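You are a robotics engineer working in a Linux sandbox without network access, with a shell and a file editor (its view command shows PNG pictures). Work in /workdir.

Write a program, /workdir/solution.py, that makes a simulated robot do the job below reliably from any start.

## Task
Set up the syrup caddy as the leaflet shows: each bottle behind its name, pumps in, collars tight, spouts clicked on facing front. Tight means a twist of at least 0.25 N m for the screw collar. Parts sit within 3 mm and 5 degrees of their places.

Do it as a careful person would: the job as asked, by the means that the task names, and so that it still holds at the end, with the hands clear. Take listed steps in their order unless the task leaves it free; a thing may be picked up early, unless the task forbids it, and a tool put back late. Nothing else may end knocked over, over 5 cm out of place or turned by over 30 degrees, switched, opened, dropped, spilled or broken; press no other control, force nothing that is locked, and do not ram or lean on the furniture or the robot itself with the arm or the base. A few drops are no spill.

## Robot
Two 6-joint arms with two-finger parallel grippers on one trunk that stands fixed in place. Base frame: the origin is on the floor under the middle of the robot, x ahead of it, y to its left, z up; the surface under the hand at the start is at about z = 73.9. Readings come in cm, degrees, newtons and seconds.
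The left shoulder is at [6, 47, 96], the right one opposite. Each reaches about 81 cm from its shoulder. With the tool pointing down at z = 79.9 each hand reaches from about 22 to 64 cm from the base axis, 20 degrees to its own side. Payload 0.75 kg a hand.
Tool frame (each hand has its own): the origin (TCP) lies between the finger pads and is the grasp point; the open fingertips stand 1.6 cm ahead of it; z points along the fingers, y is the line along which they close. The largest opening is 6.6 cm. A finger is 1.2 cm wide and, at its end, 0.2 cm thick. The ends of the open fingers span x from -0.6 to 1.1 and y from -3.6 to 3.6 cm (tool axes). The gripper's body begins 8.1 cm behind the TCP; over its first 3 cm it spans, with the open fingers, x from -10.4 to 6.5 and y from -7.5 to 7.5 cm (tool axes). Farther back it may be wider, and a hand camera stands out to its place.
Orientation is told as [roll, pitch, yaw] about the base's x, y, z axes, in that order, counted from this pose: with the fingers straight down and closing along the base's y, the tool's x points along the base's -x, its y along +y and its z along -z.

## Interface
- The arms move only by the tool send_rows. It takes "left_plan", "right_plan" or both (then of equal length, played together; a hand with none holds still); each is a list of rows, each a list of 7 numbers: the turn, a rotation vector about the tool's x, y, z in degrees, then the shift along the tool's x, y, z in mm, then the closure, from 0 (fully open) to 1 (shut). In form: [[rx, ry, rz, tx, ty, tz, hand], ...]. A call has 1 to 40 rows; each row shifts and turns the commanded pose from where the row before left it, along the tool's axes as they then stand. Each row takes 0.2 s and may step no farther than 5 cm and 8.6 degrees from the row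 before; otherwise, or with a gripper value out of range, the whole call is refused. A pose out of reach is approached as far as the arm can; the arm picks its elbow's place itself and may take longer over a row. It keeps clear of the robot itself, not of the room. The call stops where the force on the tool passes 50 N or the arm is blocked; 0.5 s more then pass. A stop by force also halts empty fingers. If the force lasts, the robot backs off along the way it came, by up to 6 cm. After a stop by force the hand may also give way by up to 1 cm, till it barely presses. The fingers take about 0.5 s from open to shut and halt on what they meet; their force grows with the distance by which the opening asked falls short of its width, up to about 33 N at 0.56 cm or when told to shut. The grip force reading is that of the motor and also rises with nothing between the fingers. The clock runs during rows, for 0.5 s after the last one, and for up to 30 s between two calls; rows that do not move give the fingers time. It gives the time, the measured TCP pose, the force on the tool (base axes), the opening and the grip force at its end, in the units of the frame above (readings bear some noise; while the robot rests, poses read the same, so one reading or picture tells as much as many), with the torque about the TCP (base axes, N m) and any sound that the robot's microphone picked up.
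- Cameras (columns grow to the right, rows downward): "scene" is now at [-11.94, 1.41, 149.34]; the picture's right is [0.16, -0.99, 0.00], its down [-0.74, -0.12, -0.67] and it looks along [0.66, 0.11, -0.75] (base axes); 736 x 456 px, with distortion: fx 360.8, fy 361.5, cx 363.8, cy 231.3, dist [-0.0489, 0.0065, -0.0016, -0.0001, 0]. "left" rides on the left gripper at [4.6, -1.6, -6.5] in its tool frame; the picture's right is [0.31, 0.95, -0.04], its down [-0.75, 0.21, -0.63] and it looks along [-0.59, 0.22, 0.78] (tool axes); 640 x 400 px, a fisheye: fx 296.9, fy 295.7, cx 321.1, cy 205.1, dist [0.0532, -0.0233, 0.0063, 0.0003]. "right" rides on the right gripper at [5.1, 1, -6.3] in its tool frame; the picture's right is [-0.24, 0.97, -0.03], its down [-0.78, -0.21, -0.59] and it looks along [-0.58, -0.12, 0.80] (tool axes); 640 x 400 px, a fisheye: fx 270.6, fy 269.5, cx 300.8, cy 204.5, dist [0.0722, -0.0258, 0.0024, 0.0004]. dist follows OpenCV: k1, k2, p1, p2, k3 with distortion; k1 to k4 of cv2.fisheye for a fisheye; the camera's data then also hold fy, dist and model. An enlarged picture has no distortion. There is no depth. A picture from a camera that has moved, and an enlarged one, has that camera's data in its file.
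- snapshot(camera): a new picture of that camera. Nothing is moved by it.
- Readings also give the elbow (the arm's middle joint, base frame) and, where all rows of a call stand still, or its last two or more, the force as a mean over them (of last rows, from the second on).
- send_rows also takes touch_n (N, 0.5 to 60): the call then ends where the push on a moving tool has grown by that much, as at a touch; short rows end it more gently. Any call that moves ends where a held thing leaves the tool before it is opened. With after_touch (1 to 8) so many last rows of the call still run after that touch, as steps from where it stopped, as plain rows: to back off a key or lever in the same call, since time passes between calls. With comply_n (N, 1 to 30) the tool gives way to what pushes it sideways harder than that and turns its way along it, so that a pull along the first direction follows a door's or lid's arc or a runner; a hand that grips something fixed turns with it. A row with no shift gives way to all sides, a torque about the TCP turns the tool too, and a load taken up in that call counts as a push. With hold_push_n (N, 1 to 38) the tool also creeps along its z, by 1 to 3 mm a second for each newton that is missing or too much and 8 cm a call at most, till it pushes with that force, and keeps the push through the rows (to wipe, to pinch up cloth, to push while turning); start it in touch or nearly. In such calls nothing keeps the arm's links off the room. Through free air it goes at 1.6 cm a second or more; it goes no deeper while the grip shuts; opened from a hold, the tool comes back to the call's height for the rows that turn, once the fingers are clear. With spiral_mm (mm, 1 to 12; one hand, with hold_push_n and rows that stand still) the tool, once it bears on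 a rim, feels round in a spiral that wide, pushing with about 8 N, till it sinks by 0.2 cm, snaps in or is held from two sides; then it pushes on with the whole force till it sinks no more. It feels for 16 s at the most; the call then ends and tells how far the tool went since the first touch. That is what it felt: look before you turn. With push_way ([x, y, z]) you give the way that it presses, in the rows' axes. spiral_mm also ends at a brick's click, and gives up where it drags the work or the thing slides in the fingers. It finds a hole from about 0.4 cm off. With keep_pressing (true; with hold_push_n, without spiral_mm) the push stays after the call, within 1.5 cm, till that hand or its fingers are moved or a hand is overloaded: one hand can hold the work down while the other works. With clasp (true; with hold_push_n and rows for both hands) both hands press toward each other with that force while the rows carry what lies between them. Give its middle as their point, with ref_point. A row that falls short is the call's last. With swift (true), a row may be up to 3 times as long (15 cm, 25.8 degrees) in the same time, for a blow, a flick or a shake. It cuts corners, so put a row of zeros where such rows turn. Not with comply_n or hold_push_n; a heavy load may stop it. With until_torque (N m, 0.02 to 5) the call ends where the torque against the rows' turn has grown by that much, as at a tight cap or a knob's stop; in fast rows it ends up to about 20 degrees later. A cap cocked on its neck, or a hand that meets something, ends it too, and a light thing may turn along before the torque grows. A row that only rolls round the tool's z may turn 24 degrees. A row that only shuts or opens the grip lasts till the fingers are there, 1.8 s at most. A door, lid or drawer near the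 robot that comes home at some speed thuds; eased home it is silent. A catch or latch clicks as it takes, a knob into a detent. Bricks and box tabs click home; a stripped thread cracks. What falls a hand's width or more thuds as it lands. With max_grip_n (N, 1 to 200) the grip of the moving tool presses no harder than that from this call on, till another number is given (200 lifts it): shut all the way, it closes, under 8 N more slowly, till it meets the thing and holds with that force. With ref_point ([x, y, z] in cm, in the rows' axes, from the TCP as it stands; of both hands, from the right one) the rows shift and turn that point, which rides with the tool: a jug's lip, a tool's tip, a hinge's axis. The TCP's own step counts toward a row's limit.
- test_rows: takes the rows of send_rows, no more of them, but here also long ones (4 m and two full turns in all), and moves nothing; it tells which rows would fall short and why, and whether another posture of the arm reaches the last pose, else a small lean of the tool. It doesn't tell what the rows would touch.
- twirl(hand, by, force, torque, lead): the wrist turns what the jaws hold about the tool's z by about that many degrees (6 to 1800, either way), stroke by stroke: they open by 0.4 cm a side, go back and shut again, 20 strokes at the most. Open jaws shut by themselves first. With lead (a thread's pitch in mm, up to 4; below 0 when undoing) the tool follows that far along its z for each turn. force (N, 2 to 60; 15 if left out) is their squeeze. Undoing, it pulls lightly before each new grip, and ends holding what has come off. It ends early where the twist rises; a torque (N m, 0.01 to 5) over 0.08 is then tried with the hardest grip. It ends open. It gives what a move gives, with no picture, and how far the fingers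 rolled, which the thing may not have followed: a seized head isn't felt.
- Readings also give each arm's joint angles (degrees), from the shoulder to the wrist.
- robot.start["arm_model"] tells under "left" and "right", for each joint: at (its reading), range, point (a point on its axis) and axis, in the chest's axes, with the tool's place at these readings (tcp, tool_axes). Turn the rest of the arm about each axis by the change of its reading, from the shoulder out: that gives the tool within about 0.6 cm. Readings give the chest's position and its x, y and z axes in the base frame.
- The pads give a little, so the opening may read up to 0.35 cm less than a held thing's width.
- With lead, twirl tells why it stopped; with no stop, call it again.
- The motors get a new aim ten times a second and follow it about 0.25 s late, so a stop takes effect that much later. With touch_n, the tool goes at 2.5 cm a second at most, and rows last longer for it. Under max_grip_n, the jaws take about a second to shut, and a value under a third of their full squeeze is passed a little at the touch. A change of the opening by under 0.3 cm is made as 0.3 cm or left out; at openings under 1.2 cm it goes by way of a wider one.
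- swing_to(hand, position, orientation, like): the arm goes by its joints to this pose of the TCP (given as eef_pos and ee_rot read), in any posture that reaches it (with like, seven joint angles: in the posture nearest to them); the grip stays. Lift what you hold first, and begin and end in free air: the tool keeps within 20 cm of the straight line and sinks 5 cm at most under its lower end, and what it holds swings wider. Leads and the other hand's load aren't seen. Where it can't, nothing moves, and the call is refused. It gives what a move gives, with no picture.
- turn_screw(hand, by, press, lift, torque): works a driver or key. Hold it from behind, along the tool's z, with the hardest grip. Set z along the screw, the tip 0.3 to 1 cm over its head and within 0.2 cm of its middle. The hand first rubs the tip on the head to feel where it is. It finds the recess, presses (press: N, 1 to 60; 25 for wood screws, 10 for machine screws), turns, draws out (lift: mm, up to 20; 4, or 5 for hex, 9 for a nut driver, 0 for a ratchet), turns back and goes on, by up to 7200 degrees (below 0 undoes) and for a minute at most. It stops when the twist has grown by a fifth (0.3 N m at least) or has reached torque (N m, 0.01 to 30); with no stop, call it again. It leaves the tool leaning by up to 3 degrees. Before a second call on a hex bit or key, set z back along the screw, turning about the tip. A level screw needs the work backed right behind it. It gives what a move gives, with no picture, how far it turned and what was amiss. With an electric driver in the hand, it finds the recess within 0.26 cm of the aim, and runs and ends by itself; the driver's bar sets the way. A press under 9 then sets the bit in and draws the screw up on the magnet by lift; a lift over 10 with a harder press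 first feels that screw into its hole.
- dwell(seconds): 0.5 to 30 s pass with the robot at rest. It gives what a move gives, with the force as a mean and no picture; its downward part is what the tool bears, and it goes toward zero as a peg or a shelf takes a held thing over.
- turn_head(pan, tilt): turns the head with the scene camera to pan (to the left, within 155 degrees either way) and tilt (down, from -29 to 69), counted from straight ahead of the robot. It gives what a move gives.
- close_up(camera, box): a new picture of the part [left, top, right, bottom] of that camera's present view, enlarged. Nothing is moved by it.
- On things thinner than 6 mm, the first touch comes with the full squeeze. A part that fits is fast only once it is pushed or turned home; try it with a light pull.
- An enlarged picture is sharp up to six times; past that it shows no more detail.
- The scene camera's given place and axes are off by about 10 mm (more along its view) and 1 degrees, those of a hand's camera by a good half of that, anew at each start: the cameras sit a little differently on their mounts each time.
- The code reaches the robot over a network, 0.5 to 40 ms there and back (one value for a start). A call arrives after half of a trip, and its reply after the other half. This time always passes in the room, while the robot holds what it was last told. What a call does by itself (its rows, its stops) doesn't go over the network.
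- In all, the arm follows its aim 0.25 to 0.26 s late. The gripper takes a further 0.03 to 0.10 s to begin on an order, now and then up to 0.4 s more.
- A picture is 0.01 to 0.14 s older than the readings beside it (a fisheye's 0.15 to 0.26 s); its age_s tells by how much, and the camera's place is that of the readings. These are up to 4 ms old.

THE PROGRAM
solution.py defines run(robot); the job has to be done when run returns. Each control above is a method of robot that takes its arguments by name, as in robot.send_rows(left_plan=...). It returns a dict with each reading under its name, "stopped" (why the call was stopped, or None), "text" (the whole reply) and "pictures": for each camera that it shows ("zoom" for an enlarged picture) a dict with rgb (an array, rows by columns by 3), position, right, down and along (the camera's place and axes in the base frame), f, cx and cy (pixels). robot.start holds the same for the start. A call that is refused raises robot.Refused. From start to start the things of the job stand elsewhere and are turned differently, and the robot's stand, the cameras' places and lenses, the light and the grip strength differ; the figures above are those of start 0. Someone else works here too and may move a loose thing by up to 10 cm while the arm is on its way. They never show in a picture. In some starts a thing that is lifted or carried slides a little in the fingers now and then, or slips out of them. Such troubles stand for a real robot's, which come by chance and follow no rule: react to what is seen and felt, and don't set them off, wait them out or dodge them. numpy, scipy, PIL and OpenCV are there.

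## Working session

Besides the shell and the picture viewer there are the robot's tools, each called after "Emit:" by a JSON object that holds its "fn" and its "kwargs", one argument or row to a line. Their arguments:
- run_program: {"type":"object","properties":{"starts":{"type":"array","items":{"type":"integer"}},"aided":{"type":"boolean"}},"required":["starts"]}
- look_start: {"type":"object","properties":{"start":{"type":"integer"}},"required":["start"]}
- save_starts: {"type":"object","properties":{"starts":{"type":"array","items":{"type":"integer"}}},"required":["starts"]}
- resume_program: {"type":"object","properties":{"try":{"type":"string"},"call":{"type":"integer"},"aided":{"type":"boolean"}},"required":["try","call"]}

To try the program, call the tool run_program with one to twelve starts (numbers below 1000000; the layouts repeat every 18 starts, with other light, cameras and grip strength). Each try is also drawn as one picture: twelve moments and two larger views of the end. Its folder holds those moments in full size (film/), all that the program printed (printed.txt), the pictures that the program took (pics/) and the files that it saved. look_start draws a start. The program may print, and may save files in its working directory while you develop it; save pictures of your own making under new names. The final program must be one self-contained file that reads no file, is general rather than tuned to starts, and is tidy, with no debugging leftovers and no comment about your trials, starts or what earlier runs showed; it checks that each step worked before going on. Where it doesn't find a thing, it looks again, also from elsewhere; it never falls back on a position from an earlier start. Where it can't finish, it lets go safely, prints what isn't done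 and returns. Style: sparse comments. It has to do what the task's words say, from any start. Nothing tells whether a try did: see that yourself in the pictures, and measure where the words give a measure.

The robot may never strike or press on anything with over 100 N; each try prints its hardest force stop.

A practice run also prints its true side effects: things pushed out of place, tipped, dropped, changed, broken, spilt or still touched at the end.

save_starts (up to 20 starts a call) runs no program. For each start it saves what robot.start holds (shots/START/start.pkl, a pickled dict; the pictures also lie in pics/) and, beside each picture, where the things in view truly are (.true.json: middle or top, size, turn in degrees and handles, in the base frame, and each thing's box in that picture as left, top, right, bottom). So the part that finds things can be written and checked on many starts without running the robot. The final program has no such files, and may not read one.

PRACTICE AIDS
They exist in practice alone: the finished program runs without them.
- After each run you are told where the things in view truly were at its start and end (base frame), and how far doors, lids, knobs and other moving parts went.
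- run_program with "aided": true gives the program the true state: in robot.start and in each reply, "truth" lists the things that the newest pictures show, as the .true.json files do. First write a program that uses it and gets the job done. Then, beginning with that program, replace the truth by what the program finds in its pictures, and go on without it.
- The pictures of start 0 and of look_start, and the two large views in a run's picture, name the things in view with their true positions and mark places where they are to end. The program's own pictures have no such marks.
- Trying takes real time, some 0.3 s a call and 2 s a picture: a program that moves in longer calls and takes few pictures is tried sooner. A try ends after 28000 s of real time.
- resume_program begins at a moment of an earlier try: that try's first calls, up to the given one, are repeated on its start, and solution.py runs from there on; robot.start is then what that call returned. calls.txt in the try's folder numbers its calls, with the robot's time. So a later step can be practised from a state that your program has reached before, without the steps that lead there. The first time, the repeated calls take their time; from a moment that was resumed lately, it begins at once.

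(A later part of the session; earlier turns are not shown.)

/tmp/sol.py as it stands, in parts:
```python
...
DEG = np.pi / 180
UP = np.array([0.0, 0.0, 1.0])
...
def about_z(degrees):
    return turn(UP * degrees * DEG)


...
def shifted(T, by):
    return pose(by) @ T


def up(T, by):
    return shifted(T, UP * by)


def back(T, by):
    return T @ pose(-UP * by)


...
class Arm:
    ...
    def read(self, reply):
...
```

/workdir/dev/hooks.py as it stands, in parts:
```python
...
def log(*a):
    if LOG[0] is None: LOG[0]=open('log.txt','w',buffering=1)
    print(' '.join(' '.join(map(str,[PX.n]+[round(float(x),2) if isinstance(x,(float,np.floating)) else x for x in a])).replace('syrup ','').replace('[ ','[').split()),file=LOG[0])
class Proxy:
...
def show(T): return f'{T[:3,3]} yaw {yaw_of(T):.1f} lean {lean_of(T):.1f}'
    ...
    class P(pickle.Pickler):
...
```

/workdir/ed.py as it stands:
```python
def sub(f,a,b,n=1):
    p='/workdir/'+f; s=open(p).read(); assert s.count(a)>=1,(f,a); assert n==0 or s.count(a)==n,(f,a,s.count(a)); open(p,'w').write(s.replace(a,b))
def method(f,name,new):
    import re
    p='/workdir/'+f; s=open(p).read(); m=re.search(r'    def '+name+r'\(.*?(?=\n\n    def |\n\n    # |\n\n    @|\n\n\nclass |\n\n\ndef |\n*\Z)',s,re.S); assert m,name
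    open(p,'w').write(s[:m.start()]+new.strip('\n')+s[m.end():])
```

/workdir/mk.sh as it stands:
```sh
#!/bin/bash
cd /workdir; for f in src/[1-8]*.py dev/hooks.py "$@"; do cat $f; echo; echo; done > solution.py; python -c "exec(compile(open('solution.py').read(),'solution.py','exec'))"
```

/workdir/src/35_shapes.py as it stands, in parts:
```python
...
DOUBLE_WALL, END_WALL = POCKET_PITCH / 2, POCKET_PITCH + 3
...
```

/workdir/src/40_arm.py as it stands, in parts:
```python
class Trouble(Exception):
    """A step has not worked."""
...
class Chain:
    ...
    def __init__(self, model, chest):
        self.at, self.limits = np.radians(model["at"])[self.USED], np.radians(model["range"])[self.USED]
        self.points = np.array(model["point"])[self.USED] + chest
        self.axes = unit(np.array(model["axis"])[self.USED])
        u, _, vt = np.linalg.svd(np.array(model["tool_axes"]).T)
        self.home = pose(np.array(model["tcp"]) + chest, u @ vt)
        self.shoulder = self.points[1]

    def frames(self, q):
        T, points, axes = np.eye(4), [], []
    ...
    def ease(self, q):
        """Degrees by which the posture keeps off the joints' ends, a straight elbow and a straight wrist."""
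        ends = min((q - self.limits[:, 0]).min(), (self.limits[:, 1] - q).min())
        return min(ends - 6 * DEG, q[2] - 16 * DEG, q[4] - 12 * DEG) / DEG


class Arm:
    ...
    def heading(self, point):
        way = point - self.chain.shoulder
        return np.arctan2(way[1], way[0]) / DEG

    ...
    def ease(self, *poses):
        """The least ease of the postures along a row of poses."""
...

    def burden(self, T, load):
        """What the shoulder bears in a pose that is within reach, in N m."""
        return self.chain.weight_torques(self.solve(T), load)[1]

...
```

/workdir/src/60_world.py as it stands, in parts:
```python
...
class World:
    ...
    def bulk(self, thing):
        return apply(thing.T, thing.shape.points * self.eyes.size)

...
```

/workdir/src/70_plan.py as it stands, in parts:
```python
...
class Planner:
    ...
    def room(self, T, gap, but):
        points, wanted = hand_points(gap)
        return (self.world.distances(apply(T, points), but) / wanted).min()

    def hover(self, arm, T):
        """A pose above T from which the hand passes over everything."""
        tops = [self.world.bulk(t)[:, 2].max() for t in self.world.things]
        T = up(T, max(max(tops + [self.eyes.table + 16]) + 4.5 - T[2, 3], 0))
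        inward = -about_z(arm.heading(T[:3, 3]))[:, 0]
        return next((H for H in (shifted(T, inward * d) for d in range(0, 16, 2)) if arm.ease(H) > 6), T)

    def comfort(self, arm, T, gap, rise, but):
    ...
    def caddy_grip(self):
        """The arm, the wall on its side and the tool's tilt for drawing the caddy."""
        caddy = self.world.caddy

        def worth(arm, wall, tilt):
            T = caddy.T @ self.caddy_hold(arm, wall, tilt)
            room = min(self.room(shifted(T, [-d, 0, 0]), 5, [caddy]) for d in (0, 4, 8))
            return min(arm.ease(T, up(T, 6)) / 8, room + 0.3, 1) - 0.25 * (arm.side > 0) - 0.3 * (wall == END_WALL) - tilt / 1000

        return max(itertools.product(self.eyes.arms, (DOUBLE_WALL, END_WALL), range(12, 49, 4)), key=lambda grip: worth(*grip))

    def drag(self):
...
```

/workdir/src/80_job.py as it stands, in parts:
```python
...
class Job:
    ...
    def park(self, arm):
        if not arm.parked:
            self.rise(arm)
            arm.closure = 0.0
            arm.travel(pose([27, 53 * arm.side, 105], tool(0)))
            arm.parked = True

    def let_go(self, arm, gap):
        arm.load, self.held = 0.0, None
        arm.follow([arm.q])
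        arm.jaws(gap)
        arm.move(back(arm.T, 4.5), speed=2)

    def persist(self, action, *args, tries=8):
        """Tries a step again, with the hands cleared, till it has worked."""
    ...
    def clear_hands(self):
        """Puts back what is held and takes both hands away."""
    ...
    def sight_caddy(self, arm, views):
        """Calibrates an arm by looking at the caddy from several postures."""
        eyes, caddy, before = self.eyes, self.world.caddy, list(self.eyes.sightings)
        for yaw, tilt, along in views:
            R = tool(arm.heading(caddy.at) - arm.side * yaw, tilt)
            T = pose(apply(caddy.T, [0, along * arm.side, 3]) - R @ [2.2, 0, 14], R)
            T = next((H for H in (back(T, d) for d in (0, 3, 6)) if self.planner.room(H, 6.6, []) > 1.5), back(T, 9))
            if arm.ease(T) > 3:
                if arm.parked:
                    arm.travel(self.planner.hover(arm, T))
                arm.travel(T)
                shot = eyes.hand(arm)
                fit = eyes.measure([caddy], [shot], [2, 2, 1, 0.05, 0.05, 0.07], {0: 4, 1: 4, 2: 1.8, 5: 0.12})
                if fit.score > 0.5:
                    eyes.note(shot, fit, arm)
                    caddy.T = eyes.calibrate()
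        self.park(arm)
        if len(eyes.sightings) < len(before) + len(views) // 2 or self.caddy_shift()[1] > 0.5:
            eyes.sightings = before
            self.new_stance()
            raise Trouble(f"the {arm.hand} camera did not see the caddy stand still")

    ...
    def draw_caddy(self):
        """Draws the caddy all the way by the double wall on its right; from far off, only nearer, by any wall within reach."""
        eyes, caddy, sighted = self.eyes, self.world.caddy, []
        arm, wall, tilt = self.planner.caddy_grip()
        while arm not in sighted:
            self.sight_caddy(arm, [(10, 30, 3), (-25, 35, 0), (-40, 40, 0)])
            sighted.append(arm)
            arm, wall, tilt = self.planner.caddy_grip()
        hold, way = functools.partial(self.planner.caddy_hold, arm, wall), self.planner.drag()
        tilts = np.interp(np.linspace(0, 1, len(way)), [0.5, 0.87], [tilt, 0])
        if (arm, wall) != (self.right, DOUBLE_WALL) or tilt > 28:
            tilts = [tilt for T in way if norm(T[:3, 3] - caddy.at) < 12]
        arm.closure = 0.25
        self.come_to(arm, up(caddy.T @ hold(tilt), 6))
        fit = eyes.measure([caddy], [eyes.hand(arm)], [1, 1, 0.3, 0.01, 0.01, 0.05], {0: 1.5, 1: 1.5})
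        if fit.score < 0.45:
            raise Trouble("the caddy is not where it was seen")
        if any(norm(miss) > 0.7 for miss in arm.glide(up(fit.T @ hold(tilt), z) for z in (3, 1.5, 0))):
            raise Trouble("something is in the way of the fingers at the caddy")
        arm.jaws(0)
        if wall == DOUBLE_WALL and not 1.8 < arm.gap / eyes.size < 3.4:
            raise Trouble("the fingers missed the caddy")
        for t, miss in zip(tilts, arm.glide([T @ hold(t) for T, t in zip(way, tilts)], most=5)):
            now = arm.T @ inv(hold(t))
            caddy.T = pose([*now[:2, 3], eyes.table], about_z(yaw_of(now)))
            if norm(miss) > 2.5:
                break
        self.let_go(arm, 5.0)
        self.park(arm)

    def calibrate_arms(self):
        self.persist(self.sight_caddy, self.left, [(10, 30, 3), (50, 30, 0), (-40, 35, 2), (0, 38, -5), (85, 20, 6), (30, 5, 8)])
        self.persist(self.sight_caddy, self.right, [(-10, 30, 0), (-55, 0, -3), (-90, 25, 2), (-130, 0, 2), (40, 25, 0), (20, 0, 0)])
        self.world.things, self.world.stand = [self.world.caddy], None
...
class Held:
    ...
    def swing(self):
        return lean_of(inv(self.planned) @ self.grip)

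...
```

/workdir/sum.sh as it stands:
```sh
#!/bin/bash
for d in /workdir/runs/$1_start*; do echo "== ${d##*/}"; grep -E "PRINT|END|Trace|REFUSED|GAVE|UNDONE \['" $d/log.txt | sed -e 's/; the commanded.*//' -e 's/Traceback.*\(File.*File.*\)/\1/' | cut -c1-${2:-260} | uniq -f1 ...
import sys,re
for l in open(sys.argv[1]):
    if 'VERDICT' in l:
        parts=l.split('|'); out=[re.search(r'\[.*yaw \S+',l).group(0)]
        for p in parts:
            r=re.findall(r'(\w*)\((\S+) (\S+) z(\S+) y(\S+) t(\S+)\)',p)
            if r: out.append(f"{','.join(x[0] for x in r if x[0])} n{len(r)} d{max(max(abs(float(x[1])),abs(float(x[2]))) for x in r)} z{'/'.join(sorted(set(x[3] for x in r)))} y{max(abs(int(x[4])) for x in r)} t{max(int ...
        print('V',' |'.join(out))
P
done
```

```bash
cd /workdir && cat > t.py <<'E'
from ed import *
sub('src/80_job.py','''            T = next((H for H in (back(T, d) for d in (0, 3, 6)) if self.planner.room(H, 6.6, []) > 1.5), back(T, 9))
            if arm.ease(T) > 3:
''','''            for T in [self.planner.within_reach(arm, back(T, d)) for d in (0, 3, 6, 9)]:
                if self.planner.room(T, 6.6, []) > 1.5:
                    break
            if arm.ease(T) > 3:
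''')
sub('src/70_plan.py','''    def hover(self, arm, T):
        """A pose above T from which the hand passes over everything."""
        tops = [self.world.bulk(t)[:, 2].max() for t in self.world.things]
        T = up(T, max(max(tops + [self.eyes.table + 16]) + 4.5 - T[2, 3], 0))
        inward = -about_z(arm.heading(T[:3, 3]))[:, 0]
        return next((H for H in (shifted(T, inward * d) for d in range(0, 16, 2)) if arm.ease(H) > 6), T)
''','''    def hover(self, arm, T):
        """A pose above T from which the hand passes over everything."""
        tops = [self.world.bulk(t)[:, 2].max() for t in self.world.things]
        return arm.drawn_in(up(T, max(max(tops + [self.eyes.table + 16]) + 4.5 - T[2, 3], 0)), 6)
''')
sub('src/80_job.py','self.planner.within_reach(arm, back(T, d))','arm.drawn_in(back(T, d), 3)')
sub('src/40_arm.py','''    def burden(self, T, load):''','''    def drawn_in(self, T, ease):
        """The pose, shifted toward the shoulder till it is reached with that ease."""
        inward = -about_z(self.heading(T[:3, 3]))[:, 0]
        return next((H for H in (shifted(T, inward * d) for d in range(0, 16, 2)) if self.ease(H) > ease), T)

    def burden(self, T, load):''')
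sub('src/70_plan.py','range(12, 49, 4)','range(12, 57, 4)')
E
python t.py && cat > dev/s7.py <<'E'
def main(robot):
    job=Job(robot); P=job.planner
    job.persist(job.open_eyes,tries=2)
    grip=P.caddy_grip
    def cg():
        g=grip(); log('PRINT grip',g[0].hand,g[1:],show(job.world.caddy.T)); return g
    P.caddy_grip=cg
    try: job.persist(job.fetch_caddy,tries=4)
    except Trouble as t: log('GAVE UP',t)
    job.clear_hands(); log('PRINT end',show(job.world.caddy.T))
E
./mk.sh dev/s7.py; sed -n '/def allowed/,/def glide/p' src/40_arm.py | head -120
```

```text
    def allowed(self, *poses):
        """Asks the robot whether the arm keeps clear of its body on the way through poses that are within reach."""
        first, *later = [self.solve(T) for T in poses]
        frames = [self.chain.forward(q + self.lead(q)) for q in [*np.linspace(self.q, first, 7), *later]]
        moves = [inv(a) @ b for a, b in zip(frames, frames[1:])]
        rows = [np.r_[turn_of(move[:3, :3]) / DEG, 10 * move[:3, 3], 0].tolist() for move in moves]
        return "robot's body" not in self.robot.test_rows(**{self.hand + "_plan": rows})["text"]

    def lead(self, q, way=0):
        """How far the aim must lie off q to hold each joint (way 0) or to keep it moving (way 1 or -1)."""
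        torque = self.chain.weight_torques(q, self.load)
        return self.SAG * torque + way * (self.FRICTION + self.LOAD_FRICTION * np.abs(torque))

    def swing(self, q):
        """Goes by the joints; afterwards the pose that the robot aims at is known again."""
        self.aim = q + self.lead(q)
        T = self.chain.forward(self.aim)
        angles = Rotation.from_matrix(T[:3, :3] @ DOWN_TOOL).as_euler("xyz", degrees=True)
        try:
            self.read(self.robot.swing_to(hand=self.hand, position=T[:3, 3].tolist(), orientation=angles.tolist(),
                                          like=np.insert(self.aim / DEG, 2, 0).tolist()))
        except self.robot.Refused:
            self.aim = self.q + self.lead(self.q)

    def send(self, aims, rest=0, **options):
        rows, last = [], self.chain.forward(self.aim)
        for aim in aims:
            T = self.chain.forward(aim)
            move = inv(last) @ T
            spin = turn_of(move[:3, :3])
            n = int(max(norm(move[:3, 3]) / 4.8, norm(spin) / DEG / 8.4)) + 1
            rows += [[*spin / n / DEG, *turn(-spin * i / n) @ move[:3, 3] * 10 / n] for i in range(n)]
            last, self.aim, self.parked = T, aim, False
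        rows = [[*map(float, row), float(self.closure)] for row in rows + [[0] * 6] * rest]
        for i in range(0, len(rows), 40):
            reply = self.read(self.robot.send_rows(**{self.hand + "_plan": rows[i:i + 40]}, **options))
            if reply["stopped"] or any("out of reach" in key for key in reply):
                self.swing(self.q)
                raise Trouble(f"the {self.hand} arm was stopped: {reply['stopped'] or 'out of reach'}")

    def follow(self, path, extra=0):
        """Leads each joint by its friction along the path, then takes the lead off so that nothing creeps."""
        aims, turned, way = [], self.q.copy(), np.zeros(6)
        for q in path:
            moves = (np.abs(q - turned) > 0.06 * DEG) | ((q - turned) * way > 0)
            way, turned = np.where(moves, np.sign(q - turned), way), np.where(moves, q, turned)
            aims.append(q + self.lead(q, way) + extra)
        self.send(aims + aims[-1:] + [path[-1] + self.lead(path[-1], 0.4 * way) + extra])

    def effort(self, q, to):
        """The length in cm that a move of the joints counts for; the shoulder lifts slowly at a long reach."""
        heavy = max(self.chain.weight_torques(q, self.load)[1] - 8, 0)
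        return max(0.5 * np.abs(to - q).max(), (0.5 + 0.4 * heavy) * (q - to)[1]) / DEG

    def plan(self, poses, speed):
        """Readings along straight lines through the poses, speed in cm a row."""
        a, path, marks = self.T, [self.q], [0.0]
        for b in poses:
            shift, spin = b[:3, 3] - a[:3, 3], turn_of(b[:3, :3] @ a[:3, :3].T)
            length = max(norm(shift), 0.5 * norm(spin) / DEG, 1e-3)
            n = int(length / 1.3) + 1
            for t in np.arange(1, n + 1) / n:
                q = self.solve(pose(a[:3, 3] + t * shift, turn(t * spin) @ a[:3, :3]), path[-1])
                if q is None:
                    raise Trouble(f"the {self.hand} arm cannot reach {b[:3, 3].round()}")
                marks.append(marks[-1] + max(length / n, self.effort(path[-1], q)))
                path.append(q)
            a = b
        stops = eased(marks[-1], speed) * marks[-1]
        return np.transpose([np.interp(stops, marks, angles) for angles in np.transpose(path)])

    def move(self, *poses, speed=3.8):
        self.follow(self.plan(poses, speed))

    def glide(self, poses, most=0.8):
```

Emit:
{"fn": "run_program", "kwargs": {
  "starts": [340,341],
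  "aided": true
}}

```text
start 340: the program ran to its end; ended at 174 s after 109 calls; force stops 0; side effects: none; picture: runs/052_start340/film.png
truly, at the start (base frame, cm): syrup caddy middle [59.7, -6.2, 76.8], turned -80.0 degrees; palm sugar syrup bottle middle [51.4, 16.4, 80.9], turned 68.0 degrees; syrup pump middle [65.7, -27.6, 82.4], turned -99.0 degrees; melon syrup bottle middle [55.5, 29.5, 80.9], turned 110.0 degrees; syrup pump middle [64.9, -33.5, 82.4], turned -32.0 degrees; rose syrup bottle middle [52.6, 22.4, 80.9], turned 159.0 degrees; syrup pump middle [64.0, -39.5, 82.4], turned -166.0 degrees; screw collar middle [60.7, -26.4, 76.0], turned -118.0 degrees; pump spout middle [53.2, -25.7, 76.4], turned -102.0 degrees; screw collar middle [59.7, -32.1, 76.0], turned -4.0 degrees; pump spout middle [51.8, -30.6, 76.4], turned 7.0 degrees; screw collar middle [56.3, -38.5, 76.0], turned -158.0 degrees; pump spout middle [51.5, -38.6, 76.4], turned -153.0 degrees; bottle board middle [52.6, 22.4, 74.9], turned -112.0 degrees; pump stand middle [58.3, -32.6, 79.9], turned -98.0 degrees
truly, at the end (base frame, cm): syrup caddy middle [30.3, -7.8, 76.8], turned -90.0 degrees; palm sugar syrup bottle middle [51.4, 16.4, 80.9], turned 68.0 degrees; syrup pump middle [65.7, -27.6, 82.4], turned -99.0 degrees; melon syrup bottle middle [55.5, 29.5, 80.9], turned 110.0 degrees; syrup pump middle [64.9, -33.5, 82.4], turned -32.0 degrees; rose syrup bottle middle [52.6, 22.4, 80.9], turned 159.0 degrees; syrup pump middle [64.0, -39.5, 82.4], turned -166.0 degrees; screw collar middle [60.7, -26.4, 76.0], turned -118.0 degrees; pump spout middle [53.2, -25.7, 76.4], turned -102.0 degrees; screw collar middle [59.7, -32.1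, 76.0], turned -4.0 degrees; pump spout middle [51.8, -30.6, 76.4], turned 7.0 degrees; screw collar middle [56.3, -38.5, 76.0], turned -158.0 degrees; pump spout middle [51.5, -38.6, 76.4], turned -153.0 degrees; napkin middle [48.6, 47.4, 76.2], its own corners [[48.9, 45.6, 74.4], [53.6, 38.6, 75.4], [51.4, 36.8, 74.4], [37.2, 54.9, 74.4]], 31% lying open

start 341: the program ran to its end; ended at 105 s after 71 calls; force stops 0; side effects: none; picture: runs/052_start341/film.png
truly, at the start (base frame, cm): syrup caddy middle [55.7, -6.6, 76.2], turned -70.0 degrees; rose syrup bottle middle [53.9, 26.5, 80.2], turned -119.0 degrees; syrup pump middle [63.8, -26.0, 81.6], turned -13.0 degrees; palm sugar syrup bottle middle [51.2, 19.9, 80.2], turned 91.0 degrees; syrup pump middle [63.6, -31.8, 81.6], turned 144.0 degrees; melon syrup bottle middle [52.6, 13.7, 80.2], turned 6.0 degrees; syrup pump middle [63.3, -37.6, 81.6], turned 28.0 degrees; screw collar middle [58.8, -25.5, 75.4], turned -27.0 degrees; pump spout middle [51.6, -25.5, 75.8], turned 118.0 degrees; screw collar middle [56.4, -31.4, 75.4], turned 41.0 degrees; pump spout middle [52.2, -31.8, 75.8], turned 158.0 degrees; screw collar middle [56.6, -36.3, 75.4], turned -128.0 degrees; pump spout middle [50.8, -38.3, 75.8], turned 72.0 degrees; bottle board middle [53.5, 20.0, 74.4], turned -84.0 degrees; pump stand middle [57.1, -31.5, 79.2], turned -92.0 degrees
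truly, at the end (base frame, cm): syrup caddy middle [31.7, -7.7, 76.2], turned -91.0 degrees; rose syrup bottle middle [53.9, 26.5, 80.2], turned -119.0 degrees; syrup pump middle [63.8, -26.0, 81.6], turned -13.0 degrees; palm sugar syrup bottle middle [51.2, 19.9, 80.2], turned 91.0 degrees; syrup pump middle [63.6, -31.8, 81.6], turned 144.0 degrees; melon syrup bottle middle [52.6, 13.7, 80.2], turned 6.0 degrees; syrup pump middle [63.3, -37.6, 81.6], turned 28.0 degrees; screw collar middle [58.8, -25.5, 75.4], turned -27.0 degrees; pump spout middle [51.6, -25.5, 75.8], turned 118.0 degrees; screw collar middle [56.4, -31.4, 75.4], turned 41.0 degrees; pump spout middle [52.2, -31.8, 75.8], turned 158.0 degrees; screw collar middle [56.6, -36.3, 75.4], turned -128.0 degrees; pump spout middle [50.8, -38.3, 75.8], turned 72.0 degrees; napkin middle [50.4, 50.0, 75.7], its own corners [[50.6, 48.2, 73.8], [54.9, 41.0, 74.8], [52.6, 39.3, 73.8], [39.5, 58.2, 73.8]], 31% lying open
```

```bash
cd /workdir && ./sum.sh 052 170 20; ls runs/052_start340; grep -n -i "measure\|calib" runs/052_start340/log.txt | cut -c1-170 | head -50
```

```text
== 052_start340
23 PRINT grip right (3.91, 36) [60.13 -6.42 73.87] yaw 9.6 lean 0.0
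38 PRINT grip right (3.91, 36) [60.11 -6.59 74.48] yaw 9.4 lean 0.0
64 PRINT grip right (3.91, 12) [49.07 -5.7 74.49] yaw 2.4 lean 0.0
79 PRINT grip right (3.91, 12) [49.03 -5.64 74.43] yaw 2.4 lean 0.0
109 PRINT end [30.78 -8.13 74.42] yaw -0.2 lean 0.0
109 END real 178.51 cpu 14.14
== 052_start341
23 PRINT grip right (3.91, 20) [55.04 -6.17 73.67] yaw 20.1 lean 0.0
38 PRINT grip right (3.91, 20) [55.1 -6.79 74.05] yaw 19.7 lean 0.0
71 PRINT end [31.05 -7.93 74.04] yaw -0.6 lean 0.0
71 END real 119.34 cpu 10.61
bench.pkl
calls.txt
film
film.png
fits.pkl
log.txt
pics
printed.txt
solution.py
7:13 calibrate 1.0 73.87 [60.13 -6.42 73.87] yaw 9.6 lean 0.0 0.0s
22:28 calibrate 1.01 74.02 [60.24 -6.78 74.02] yaw 9.5 lean 0.0 0.1s
24:31 calibrate 1.0 74.25 [60.26 -6.66 74.25] yaw 9.5 lean 0.0 0.1s
26:34 calibrate 1.0 74.48 [60.11 -6.59 74.48] yaw 9.4 lean 0.0 0.2s
36:64 calibrate 1.0 74.49 [49.07 -5.7 74.49] yaw 2.4 lean 0.0 0.2s
40:69 calibrate 1.0 74.45 [48.99 -5.62 74.45] yaw 2.3 lean 0.0 0.2s
42:72 calibrate 1.0 74.46 [49. -5.6 74.46] yaw 2.3 lean 0.0 0.2s
44:75 calibrate 1.0 74.43 [49.03 -5.64 74.43] yaw 2.4 lean 0.0 0.3s
54:109 calibrate 1.0 74.42 [30.78 -8.13 74.42] yaw -0.2 lean 0.0 0.4s
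```

```bash
cd /workdir && cat dev/hooks.py | cut -c1-200 | head -90; grep -n "robot.start\|start\[" src/*.py | cut -c1-170
```

```text
import sys, pickle, time, traceback, os, glob, json
exec(open('/workdir/dev/viz.py').read())
np.set_printoptions(precision=2,suppress=True,linewidth=220)
LOG=[None]
def log(*a):
    if LOG[0] is None: LOG[0]=open('log.txt','w',buffering=1)
    print(' '.join(' '.join(map(str,[PX.n]+[round(float(x),2) if isinstance(x,(float,np.floating)) else x for x in a])).replace('syrup ','').replace('[ ','[').split()),file=LOG[0])
class Proxy:
    time=0; n=0; truth=[]; last=None; echo=False
    def bind(s,r): s.r=r; s.start=r.start; s.Refused=r.Refused; s.truth=r.start.get('truth',[])
    def __getattr__(s,name):
        f=getattr(s.r,name)
        def call(**k):
            s.n+=1
            try: r=f(**k)
            except s.Refused as e: log('REFUSED',name,e); raise
            s.truth=r.get('truth',s.truth); s.last=r; s.time=r.get('time_s',s.time)
            odd={a:b for a,b in r.items() if not a.startswith(('left_','right_','chest','head pan','left joints allow','right joints allow','stopped in','stops so far','every row')) and a not in('trut
            if odd and name not in('snapshot','close_up'): log(name,odd)
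            return r
        return call
PX=Proxy()
NAMES={'Caddy':'caddy','Stand':'stand','Bottle':'bottle','Pump':'syrup pump','Collar':'collar','Spout':'spout'}
def true_pose(t):
    n=t['name']; s=max(t['size'])/{'caddy':24.2,'stand':22,'bottle':11.6,'pump':13.3,'collar':3.5,'spout':5.8}[n.split()[-1]]
    T=pose([*t['centre'][:2],t['foot_top_z'][0]],about_z(t['yaw']))
    if 'spout' in n: T=T@pose(R=about_z(-90))@pose([-1.5*s,0,0])
    if n.endswith('pump'): T=T@pose([0,0,9.8*s])
    if 'caddy' in n or 'stand' in n: T=T@pose(R=about_z(90))
    return T
def show(T): return f'{T[:3,3]} yaw {yaw_of(T):.1f} lean {lean_of(T):.1f}'
def vs(thing,T=None):
    T=thing.T if T is None else T
    c=[t for t in things(PX.truth,NAMES.get(type(thing.shape).__name__,'?')) if 'size' in t]
    if not c: return show(T)
    t=min(c,key=lambda t:norm(true_pose(t)[:3,3]-T[:3,3])); U=true_pose(t)
    return show(T)+f' | true {U[:3,3]} yaw {yaw_of(U):.0f} tilt {t["tilt"]}'
_shot=Shot.__init__
def shot_init(s,*a,**k): _shot(s,*a,**k); s.n=PX.n
Shot.__init__=shot_init
_measure=Eyes.measure
KEEP=[]; QUIET=[0]; BENCH=[]
def measure(self,ths,shots,*a,**k):
    t0=time.process_time(); f=_measure(self,ths,shots,*a,**k)
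    if not QUIET[0] and PX.truth: BENCH.append(dumps((sys._getframe(1).f_code.co_name,self.size,ths,shots,a,k,[t for t in things(PX.truth,NAMES.get(type(ths[0].shape).__name__,'?')) if 'size' in t])))
    if not QUIET[0]: log('  see',sys._getframe(1).f_code.co_name,ths[0].shape.name,len(ths),[s.n for s in shots],f'sc {f.score:.2f} seen {f.seen:.2f} x',f.x[:3],(f.x[3:]/DEG).round(1),vs(ths[0],f.T),f
    for s in shots if not QUIET[0] else []:
        S=[(s.view,t.shape,s.back@f.move@t.T@scaled(self.size),1) for t in ths]+[(s.view,FINGER,s.back@F,0) for F in s.fingers]
        S+=[(s.view,t.shape,s.back@t.T@scaled(self.size),0) for t in k.get('screens',()) if t not in ths]
        KEEP.append((s.n,[(type(q[1]).__name__,q[2],q[3]) for q in S]))
    return f
Eyes.measure=measure
def traced(cls,name,quiet=False,after=None,before=None):
    f=getattr(cls,name)
    @functools.wraps(f)
    def g(self,*a,**k):
        t0=time.process_time()
        if before: log(name.upper(),*before(self,*a))
        QUIET[0]+=quiet
        try: r=f(self,*a,**k)
        finally: QUIET[0]-=quiet
        if after: log(' ',name,*after(self,r,*a),f'{time.process_time()-t0:.1f}s')
        return r
    setattr(cls,name,g)
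def keep_thing(w,t,shot): KEEP.append((shot.n,[(type(t.shape).__name__,shot.back@t.T@scaled(w.eyes.size),1)])); return shot.n
traced(World,'scan',True,lambda s,r,shape,n,rests,wide,c:[shape.name,len(r),'of',n,'rests',len(rests),'pic',wide.n])
traced(World,'confirm',True,lambda s,r,t,shot:[t.shape.name,r,vs(t),keep_thing(s,t,shot)])
traced(World,'refresh',True,lambda s,r,ts:[len(ts),'lost',[(t.shape.name,t.at) for t in ts if t not in s.things]])
_locate=Eyes.locate
def locate(self,part,shot,spread,reach,screens,*a,**k):
    QUIET[0]+=1
    try: f=_locate(self,part,shot,spread,reach,screens,*a,**k)
    finally: QUIET[0]-=1
    if not QUIET[0]:
        log('  see',sys._getframe(1).f_code.co_name,part.shape.name,1,[shot.n],f'sc {f.score:.2f} seen {f.seen:.2f} x',f.x[:3],(f.x[3:]/DEG).round(1),vs(part,f.T))
        KEEP.append((shot.n,[(type(part.shape).__name__,shot.back@f.T@scaled(self.size),1)]+[('Finger',shot.back@F,0) for F in shot.fingers]))
        if PX.truth: BENCH.append(dumps((sys._getframe(1).f_code.co_name,self.size,[part],[shot],(spread,reach,screens,*a),k,[t for t in things(PX.truth,NAMES.get(type(part.shape).__name__,'?')) if 's
    return f
Eyes.locate=locate
traced(World,'syrup_colour',after=lambda s,r,b:[r]); traced(World,'name_colours',after=lambda s,r:r)
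traced(Planner,'choose',after=lambda s,r,arms,part,*a:[r[0]]+([r[1].hand,'slant',slant_of(r[2]),'pick',slant_of(part.T@r[2]),'place',slant_of(r[3]@r[2]),'burden',r[1].burden(part.T@r[2],part.shape.wei
traced(Planner,'route',after=lambda s,r,*a:[len(r),[T[:3,3].round().astype(int).tolist() for T in r[::4]]])
traced(Planner,'rake',after=lambda s,r,*a:[r[0].hand,r[1][:3,3],r[1][:3,2],r[1][:3,1],r[2],s.room(r[1],0,[a[1]])])
traced(Planner,'drag',after=lambda s,r:[show(T) for T in (r[len(r)//2],r[-1])])
traced(Eyes,'calibrate',after=lambda s,r:[s.size,s.table,show(r)])
traced(Arm,'jaws',after=lambda s,r,g:[g,s.gap])
traced(Arm,'press',after=lambda s,r,q,n,p:[n,s.force,s.moment,s.T[:3,3]])
traced(Arm,'settle',after=lambda s,r,g,*a:[(s.T-g)[:3,3]])
traced(Job,'lower',after=lambda s,r,end,*a:[r,(s.held.arm.T@s.held.grip-end)[:3,3],s.held.arm.force])
traced(Job,'wring',after=lambda s,r,k:[r,s.thread_left(k),'caddy',[t['yaw']+90 for t in PX.truth if 'caddy' in t['name']]])
src/40_arm.py:82:        start = robot.start
src/40_arm.py:84:        self.chain = Chain(start["arm_model"][hand], np.array(start["chest position"]))
src/40_arm.py:90:        self.mount = inv(self.told) @ View(start["pictures"][hand]).T
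src/50_eyes.py:48:        self.lenses = {arm: View(self.robot.start["pictures"][arm.hand]) for arm in self.arms}
src/70_plan.py:194:            raised = start[:3, 3] + UP * rise
src/70_plan.py:196:            corners = np.array([start[:3, 3], raised, raised + aside, over + 9 * side * self.world.caddy.T[:3, 0], over, end[:3, 3]])
src/80_job.py:99:            views = [(self.eyes.lenses[arm], self.robot.start[arm.hand + "_finger_gap"])]
```

Emit:
{"fn": "save_starts", "kwargs": {
  "starts": [340]
}}

```text
shots/340: start.pkl, pics/000_scene.true.json, pics/000_right.true.json, pics/000_left.true.json
```

```bash
cd /workdir && sed -n '/^def run/,$p' dev/hooks.py | cut -c1-220; cat > dev/s8.py <<'E'
def main(robot):
    now=robot.start; robot.start=pickle.load(open('/workdir/shots/340/start.pkl','rb'))
    job=Job(robot); P=job.planner
    for arm in job.arms: arm.read(now); arm.swing(arm.q)
    job.persist(job.open_eyes,tries=2)
    grip=P.caddy_grip
    def cg():
        g=grip(); log('PRINT grip',g[0].hand,g[1:],show(job.world.caddy.T)); return g
    P.caddy_grip=cg
    try: job.persist(job.fetch_caddy,tries=4)
    except Trouble as t: log('GAVE UP',t)
    job.clear_hands(); log('PRINT end',show(job.world.caddy.T))
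E
./mk.sh dev/s8.py
```

```text
def run(robot):
    PX.bind(robot); PX.start0={k:v for k,v in robot.start.items() if k!='pictures'}
    t0=time.time()
    try: main(PX)
    except Exception: log(traceback.format_exc())
    pickle.dump(KEEP,open('fits.pkl','wb')); pickle.dump(BENCH,open('bench.pkl','wb'))
    log('END real',time.time()-t0,'cpu',time.process_time())
traced(World,'seek',after=lambda s,r,sh:[sh.name,len(s.things)])
```

Emit:
{"fn": "resume_program", "kwargs": {
  "try": "051_start340",
  "call": 37,
  "aided": true
}}

```text
start 340: the program ran to its end; ended at 274 s after 135 calls; force stops 0; side effects: none; picture: runs/054_start340/film.png
truly, at the start (base frame, cm): syrup caddy middle [59.7, -6.2, 76.8], turned -80.0 degrees; palm sugar syrup bottle middle [51.4, 16.4, 80.9], turned 68.0 degrees; syrup pump middle [65.7, -27.6, 82.4], turned -99.0 degrees; melon syrup bottle middle [55.5, 29.5, 80.9], turned 110.0 degrees; syrup pump middle [64.9, -33.5, 82.4], turned -32.0 degrees; rose syrup bottle middle [52.6, 22.4, 80.9], turned 159.0 degrees; syrup pump middle [64.0, -39.5, 82.4], turned -166.0 degrees; screw collar middle [60.7, -26.4, 76.0], turned -118.0 degrees; pump spout middle [53.2, -25.7, 76.4], turned -102.0 degrees; screw collar middle [59.7, -32.1, 76.0], turned -4.0 degrees; pump spout middle [51.8, -30.6, 76.4], turned 7.0 degrees; screw collar middle [56.3, -38.5, 76.0], turned -158.0 degrees; pump spout middle [51.5, -38.6, 76.4], turned -153.0 degrees; bottle board middle [52.6, 22.4, 74.9], turned -112.0 degrees; pump stand middle [58.3, -32.6, 79.9], turned -98.0 degrees
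truly, at the end (base frame, cm): syrup caddy middle [68.7, -6.4, 76.8], turned -80.0 degrees; palm sugar syrup bottle middle [51.4, 16.4, 80.9], turned 68.0 degrees; syrup pump middle [66.4, -27.5, 82.4], turned -101.0 degrees; melon syrup bottle middle [55.5, 29.5, 80.9], turned 110.0 degrees; syrup pump middle [65.3, -33.4, 82.4], turned -34.0 degrees; rose syrup bottle middle [52.6, 22.4, 80.9], turned 159.0 degrees; syrup pump middle [64.3, -39.3, 82.4], turned -167.0 degrees; screw collar middle [61.3, -26.2, 76.0], turned -119.0 degrees; pump spout middle [53.9, -25.3, 76.4], turned -103.0 degrees; screw collar middle [60.2, -31.9, 76.0], turned -6.0 degrees; pump spout middle [52.3, -30.2, 76.4], turned 5.0 degrees; screw collar middle [56.6, -38.2, 76.0], turned -160.0 degrees; pump spout middle [51.8, -38.1, 76.4], turned -155.0 degrees; napkin middle [48.6, 47.4, 76.2], its own corners [[48.9, 45.6, 74.4], [53.6, 38.6, 75.4], [51.4, 36.8, 74.4], [37.2, 54.9, 74.4]], 31% lying open
```

```bash
cd /workdir; cat runs/054_start340/printed.txt; cut -c1-190 runs/054_start340/log.txt | grep -v "confirm\|scan\|seek\|refresh" | head -90
```

```text
9 jaws 4.6 4.59 0.0s
11 jaws 4.6 4.59 0.0s
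12 FETCH_CADDY
15 see new_stance caddy 1 [15] sc 0.80 seen 1.00 x [0.01 -0. -0.02] [-0. -0. -0.] [60.26 -5.58 74.23] yaw 9.6 lean 0.8 | true [59.7 -6.2 74.3] yaw 10 tilt 0 0.2s
15 calibrate 1.0 73.87 [60.15 -6.44 73.87] yaw 9.6 lean 0.0 0.0s
25 PRINT grip right (3.91, 36) [60.15 -6.44 73.87] yaw 9.6 lean 0.0
25 SIGHT_CADDY
30 see sight_caddy caddy 1 [30] sc 0.76 seen 0.60 x [-0.48 0.17 0.49] [1.6 1.6 -1.3] [59.6 -6.2 74.36] yaw 8.3 lean 2.3 | true [59.7 -6.2 74.3] yaw 10 tilt 0 0.1s
30 calibrate 1.0 74.02 [60.2 -6.81 74.02] yaw 9.5 lean 0.0 0.1s
33 see sight_caddy caddy 1 [33] sc 0.73 seen 0.59 x [-0.01 -0.14 -0.05] [-0.4 0.7 -0. ] [60.16 -6.96 73.97] yaw 9.4 lean 0.8 | true [59.7 -6.2 74.3] yaw 10 tilt 0 0.1s
33 calibrate 1.0 74.2 [60.23 -6.69 74.2 ] yaw 9.4 lean 0.0 0.1s
36 see sight_caddy caddy 1 [36] sc 0.71 seen 0.63 x [0.08 -0.07 0.07] [-0.2 0.2 -0.2] [60.31 -6.78 74.27] yaw 9.3 lean 0.3 | true [59.7 -6.2 74.3] yaw 10 tilt 0 0.1s
36 calibrate 1.0 74.24 [60.29 -6.63 74.24] yaw 9.5 lean 0.0 0.2s
40 see look caddy 1 [40] sc 0.80 seen 1.00 x [0. 0. 0.] [0. 0. 0.] [60.3 -6.63 74.24] yaw 9.5 lean 0.0 | true [59.7 -6.2 74.3] yaw 10 tilt 0 0.1s
40 PRINT grip right (3.91, 36) [60.29 -6.63 74.24] yaw 9.5 lean 0.0
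41 drag [49.36 -5.67 74.24] yaw 5.8 lean 0.0 [31. -8. 74.24] yaw 0.0 lean 0.0 0.1s
45 see draw_caddy caddy 1 [45] sc 0.19 seen 0.26 x [-0.99 -0.54 -0.1 ] [-0.1 -0.1 0.1] [59.31 -7.17 74.14] yaw 9.6 lean 0.1 | true [68.7 -6.4 74.3] yaw 10 tilt 0 0.1s
45 PRINT fetch_caddy: the caddy is not where it was seen
48 FETCH_CADDY
49 see new_stance caddy 1 [49] sc 0.25 seen 1.00 x [4.04 -0.73 -0.88] [-1.3 2.9 -0.7] [64.21 -7.42 73.37] yaw 8.8 lean 3.2 | true [68.7 -6.4 74.3] yaw 10 tilt 0 0.2s
52 see new_stance caddy 1 [52] sc 0.78 seen 1.00 x [0.01 0. -0.02] [0. 0. 0.] [69.28 -6.77 74.27] yaw 9.7 lean 0.1 | true [68.7 -6.4 74.3] yaw 10 tilt 0 0.2s
52 calibrate 1.0 74.25 [69.31 -6.77 74.25] yaw 9.7 lean 0.0 0.2s
54 PRINT grip right (10.82, 48) [69.31 -6.77 74.25] yaw 9.7 lean 0.0
54 SIGHT_CADDY
59 see sight_caddy caddy 1 [59] sc 0.76 seen 0.79 x [0.03 -0.17 -0.02] [0.1 -0.2 0. ] [69.34 -6.93 74.23] yaw 9.7 lean 0.2 | true [68.7 -6.4 74.3] yaw 10 tilt 0 0.2s
59 calibrate 1.0 74.23 [69.21 -6.77 74.23] yaw 9.5 lean 0.0 0.2s
62 see sight_caddy caddy 1 [62] sc 0.72 seen 0.74 x [-0.05 0.01 0.08] [0.1 0.2 0.1] [69.15 -6.76 74.31] yaw 9.6 lean 0.3 | true [68.7 -6.4 74.3] yaw 10 tilt 0 0.1s
62 calibrate 1.0 74.27 [69.15 -6.74 74.27] yaw 9.5 lean 0.0 0.2s
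65 see sight_caddy caddy 1 [65] sc 0.69 seen 0.65 x [-0.08 -0.11 -0.05] [-0.3 0.3 -0. ] [69.06 -6.86 74.22] yaw 9.5 lean 0.4 | true [68.7 -6.4 74.3] yaw 10 tilt 0 0.1s
65 calibrate 1.0 74.33 [69.04 -6.76 74.33] yaw 9.4 lean 0.0 0.3s
69 see look caddy 1 [69] sc 0.80 seen 1.00 x [0.01 0.01 0. ] [0. 0. 0.] [69.04 -6.75 74.33] yaw 9.4 lean 0.0 | true [68.7 -6.4 74.3] yaw 10 tilt 0 0.1s
69 PRINT grip right (10.82, 56) [69.04 -6.76 74.33] yaw 9.4 lean 0.0
70 drag [53.11 -5.73 74.33] yaw 8.7 lean 0.0 [31. -8. 74.33] yaw 0.0 lean 0.0 0.1s
74 see draw_caddy caddy 1 [74] sc 0.63 seen 0.05 x [-0. 0.24 -0.01] [0. -0. -0.3] [69.04 -6.52 74.32] yaw 9.1 lean 0.0 | true [68.7 -6.4 74.3] yaw 10 tilt 0 0.1s
77 glide [[9 -6 31] [-1 18 2] [23 18 93]]
77 PRINT fetch_caddy: something is in the way of the fingers at the caddy
80 FETCH_CADDY
81 see new_stance caddy 1 [81] sc 0.79 seen 1.00 x [-0.03 0.02 0.02] [0.1 -0. 0. ] [69.01 -6.74 74.34] yaw 9.5 lean 0.1 | true [68.7 -6.4 74.3] yaw 10 tilt 0 0.1s
81 calibrate 1.0 74.33 [69.02 -6.73 74.33] yaw 9.4 lean 0.0 0.4s
85 PRINT grip right (3.91, 12) [69.02 -6.73 74.33] yaw 9.4 lean 0.0
85 SIGHT_CADDY
90 see sight_caddy caddy 1 [90] sc 0.76 seen 0.78 x [0.01 0.01 -0.01] [0.2 0.1 0.1] [69.03 -6.72 74.32] yaw 9.5 lean 0.2 | true [68.7 -6.4 74.3] yaw 10 tilt 0 0.2s
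90 calibrate 1.0 74.33 [69.06 -6.76 74.33] yaw 9.5 lean 0.0 0.4s
93 see sight_caddy caddy 1 [93] sc 0.72 seen 0.76 x [-0.02 -0.01 -0.02] [0. 0.3 0.2] [69.03 -6.76 74.3 ] yaw 9.7 lean 0.3 | true [68.7 -6.4 74.3] yaw 10 tilt 0 0.1s
93 calibrate 1.0 74.36 [69.06 -6.77 74.36] yaw 9.5 lean 0.0 0.3s
96 see sight_caddy caddy 1 [96] sc 0.69 seen 0.66 x [0.01 -0.03 0.04] [-0.1 0.2 -0.1] [69.06 -6.8 74.39] yaw 9.5 lean 0.2 | true [68.7 -6.4 74.3] yaw 10 tilt 0 0.1s
96 calibrate 1.0 74.36 [69.05 -6.77 74.36] yaw 9.5 lean 0.0 0.4s
100 see look caddy 1 [100] sc 0.80 seen 1.00 x [0.02 -0. 0. ] [0. 0. -0.] [69.06 -6.77 74.36] yaw 9.5 lean 0.0 | true [68.7 -6.4 74.3] yaw 10 tilt 0 0.1s
100 PRINT grip right (3.91, 12) [69.05 -6.77 74.36] yaw 9.5 lean 0.0
101 drag [53.14 -5.74 74.36] yaw 4.4 lean 0.0 [31. -8. 74.36] yaw 0.0 lean 0.0 0.1s
103 PRINT fetch_caddy: the right arm cannot reach [69. -11. 84.]
106 FETCH_CADDY
107 see new_stance caddy 1 [107] sc 0.79 seen 1.00 x [-0.01 0. 0.01] [0. 0. 0.] [69.03 -6.76 74.37] yaw 9.5 lean 0.0 | true [68.7 -6.4 74.3] yaw 10 tilt 0 0.2s
107 calibrate 1.0 74.36 [69.04 -6.76 74.36] yaw 9.5 lean 0.0 0.6s
109 PRINT grip right (10.82, 56) [69.04 -6.76 74.36] yaw 9.5 lean 0.0
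109 SIGHT_CADDY
114 see sight_caddy caddy 1 [114] sc 0.76 seen 0.78 x [0.04 0.02 0. ] [0.2 -0. 0.2] [69.08 -6.73 74.36] yaw 9.6 lean 0.2 | true [68.7 -6.4 74.3] yaw 10 tilt 0 0.2s
114 calibrate 1.0 74.33 [69.11 -6.78 74.33] yaw 9.5 lean 0.0 0.8s
117 see sight_caddy caddy 1 [117] sc 0.71 seen 0.72 x [-0.04 -0.04 -0. ] [-0. 0.2 0.1] [69.06 -6.83 74.33] yaw 9.6 lean 0.2 | true [68.7 -6.4 74.3] yaw 10 tilt 0 0.1s
117 calibrate 1.0 74.35 [69.08 -6.8 74.35] yaw 9.5 lean 0.0 0.5s
120 see sight_caddy caddy 1 [120] sc 0.68 seen 0.69 x [-0.06 -0.02 -0.07] [-0.1 0.3 -0. ] [69. -6.82 74.27] yaw 9.5 lean 0.3 | true [68.7 -6.4 74.3] yaw 10 tilt 0 0.1s
120 calibrate 1.0 74.37 [69.06 -6.79 74.37] yaw 9.5 lean 0.0 0.6s
124 see look caddy 1 [124] sc 0.80 seen 1.00 x [0.03 0.01 0. ] [0. 0. -0.] [69.08 -6.79 74.37] yaw 9.5 lean 0.0 | true [68.7 -6.4 74.3] yaw 10 tilt 0 0.1s
124 PRINT grip right (10.82, 56) [69.06 -6.79 74.37] yaw 9.5 lean 0.0
125 drag [53.13 -5.76 74.37] yaw 8.7 lean 0.0 [31. -8. 74.37] yaw 0.0 lean 0.0 0.1s
129 see draw_caddy caddy 1 [129] sc 0.69 seen 0.04 x [-0.12 0.14 -0.01] [0. -0. 0.2] [68.94 -6.65 74.36] yaw 9.7 lean 0.0 | true [68.7 -6.4 74.3] yaw 10 tilt 0 0.1s
132 glide [[-2 9 1] [5 4 10] [39 16 112]]
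132 PRINT fetch_caddy: something is in the way of the fingers at the caddy
135 GAVE UP something is in the way of the fingers at the caddy
135 PRINT end [69.06 -6.79 74.37] yaw 9.5 lean 0.0
135 END real 217.96 cpu 23.69
```

View /workdir/runs/054_start340/film.png

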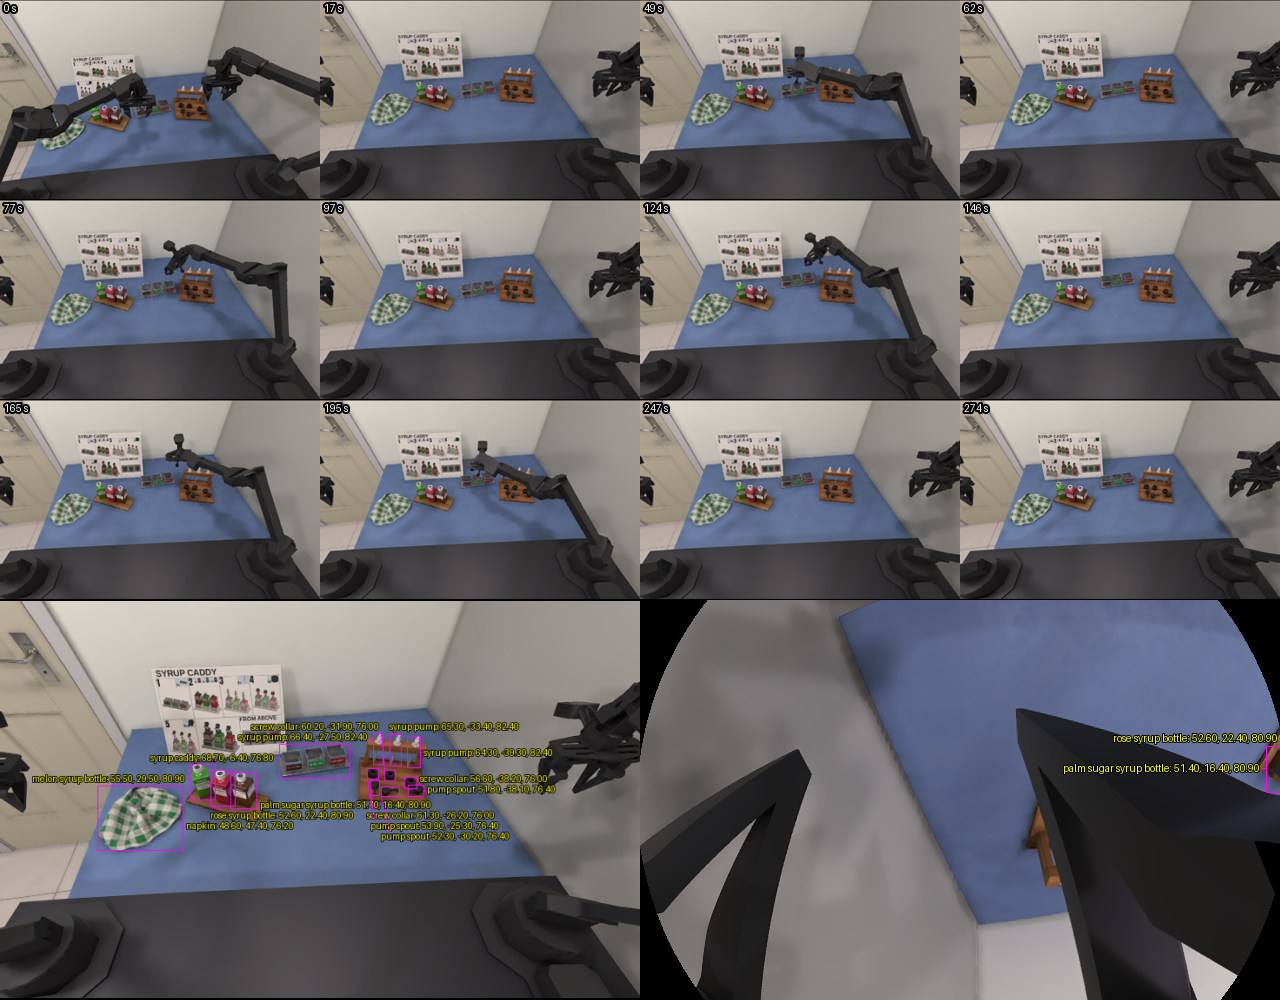

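```bash
cd /workdir && cat > t.py <<'E'
from ed import *
sub('src/40_arm.py','''        self.shoulder = self.points[1]
''','''        self.shoulder = self.points[1]
        self.stretched = False
''')
sub('src/40_arm.py','return min(ends - 6 * DEG,','return min(ends - (1.5 if self.stretched else 6) * DEG,')
sub('src/70_plan.py','''        """The arm, the wall on its side and the tool's tilt for drawing the caddy."""
        caddy = self.world.caddy
''','''        """The arm, the wall on its side and the tool's tilt for drawing the caddy; the arms stretch if they must."""
        caddy, arms = self.world.caddy, self.eyes.arms
''')
sub('src/70_plan.py','''            room = min(self.room(shifted(T, [-d, 0, 0]), 5, [caddy]) for d in (0, 4, 8))
            return min(arm.ease(T, up(T, 6)) / 8, room + 0.3, 1) - 0.25 * (arm.side > 0) - 0.3 * (wall == END_WALL) - tilt / 1000

        return max(itertools.product(self.eyes.arms, (DOUBLE_WALL, END_WALL), range(12, 57, 4)), key=lambda grip: worth(*grip))
''','''            ease = arm.ease(T, up(T, 6))
            if ease < 0:
                return -np.inf
            room = min(self.room(shifted(T, [-d, 0, 0]), 5, [caddy]) for d in (0, 4, 8))
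            return min(ease / 8, room + 0.3, 1) - 0.25 * (arm.side > 0) - 0.3 * (wall == END_WALL) - tilt / 1000

        for stretched in (False, True):
            for arm in arms:
                arm.chain.stretched = stretched
            best = max(itertools.product(arms, (DOUBLE_WALL, END_WALL), range(12, 49, 4)), key=lambda grip: worth(*grip))
            if worth(*best) > (-np.inf if stretched else 0.3):
                return best
        raise Trouble("the caddy is out of reach")
''')
sub('src/80_job.py','''        self.let_go(arm, 5.0)
        self.park(arm)

    def calibrate_arms(self):
''','''        self.let_go(arm, 5.0)
        self.park(arm)

    def calibrate_arms(self):
        self.left.chain.stretched = self.right.chain.stretched = False
''')
E
python t.py && sed -i "s/log('PRINT grip',g\[0\].hand,/log('PRINT grip',g[0].chain.stretched,g[0].hand,/" dev/s8.py dev/s4.py && ./mk.sh dev/s8.py
```

```text
(no output)
```

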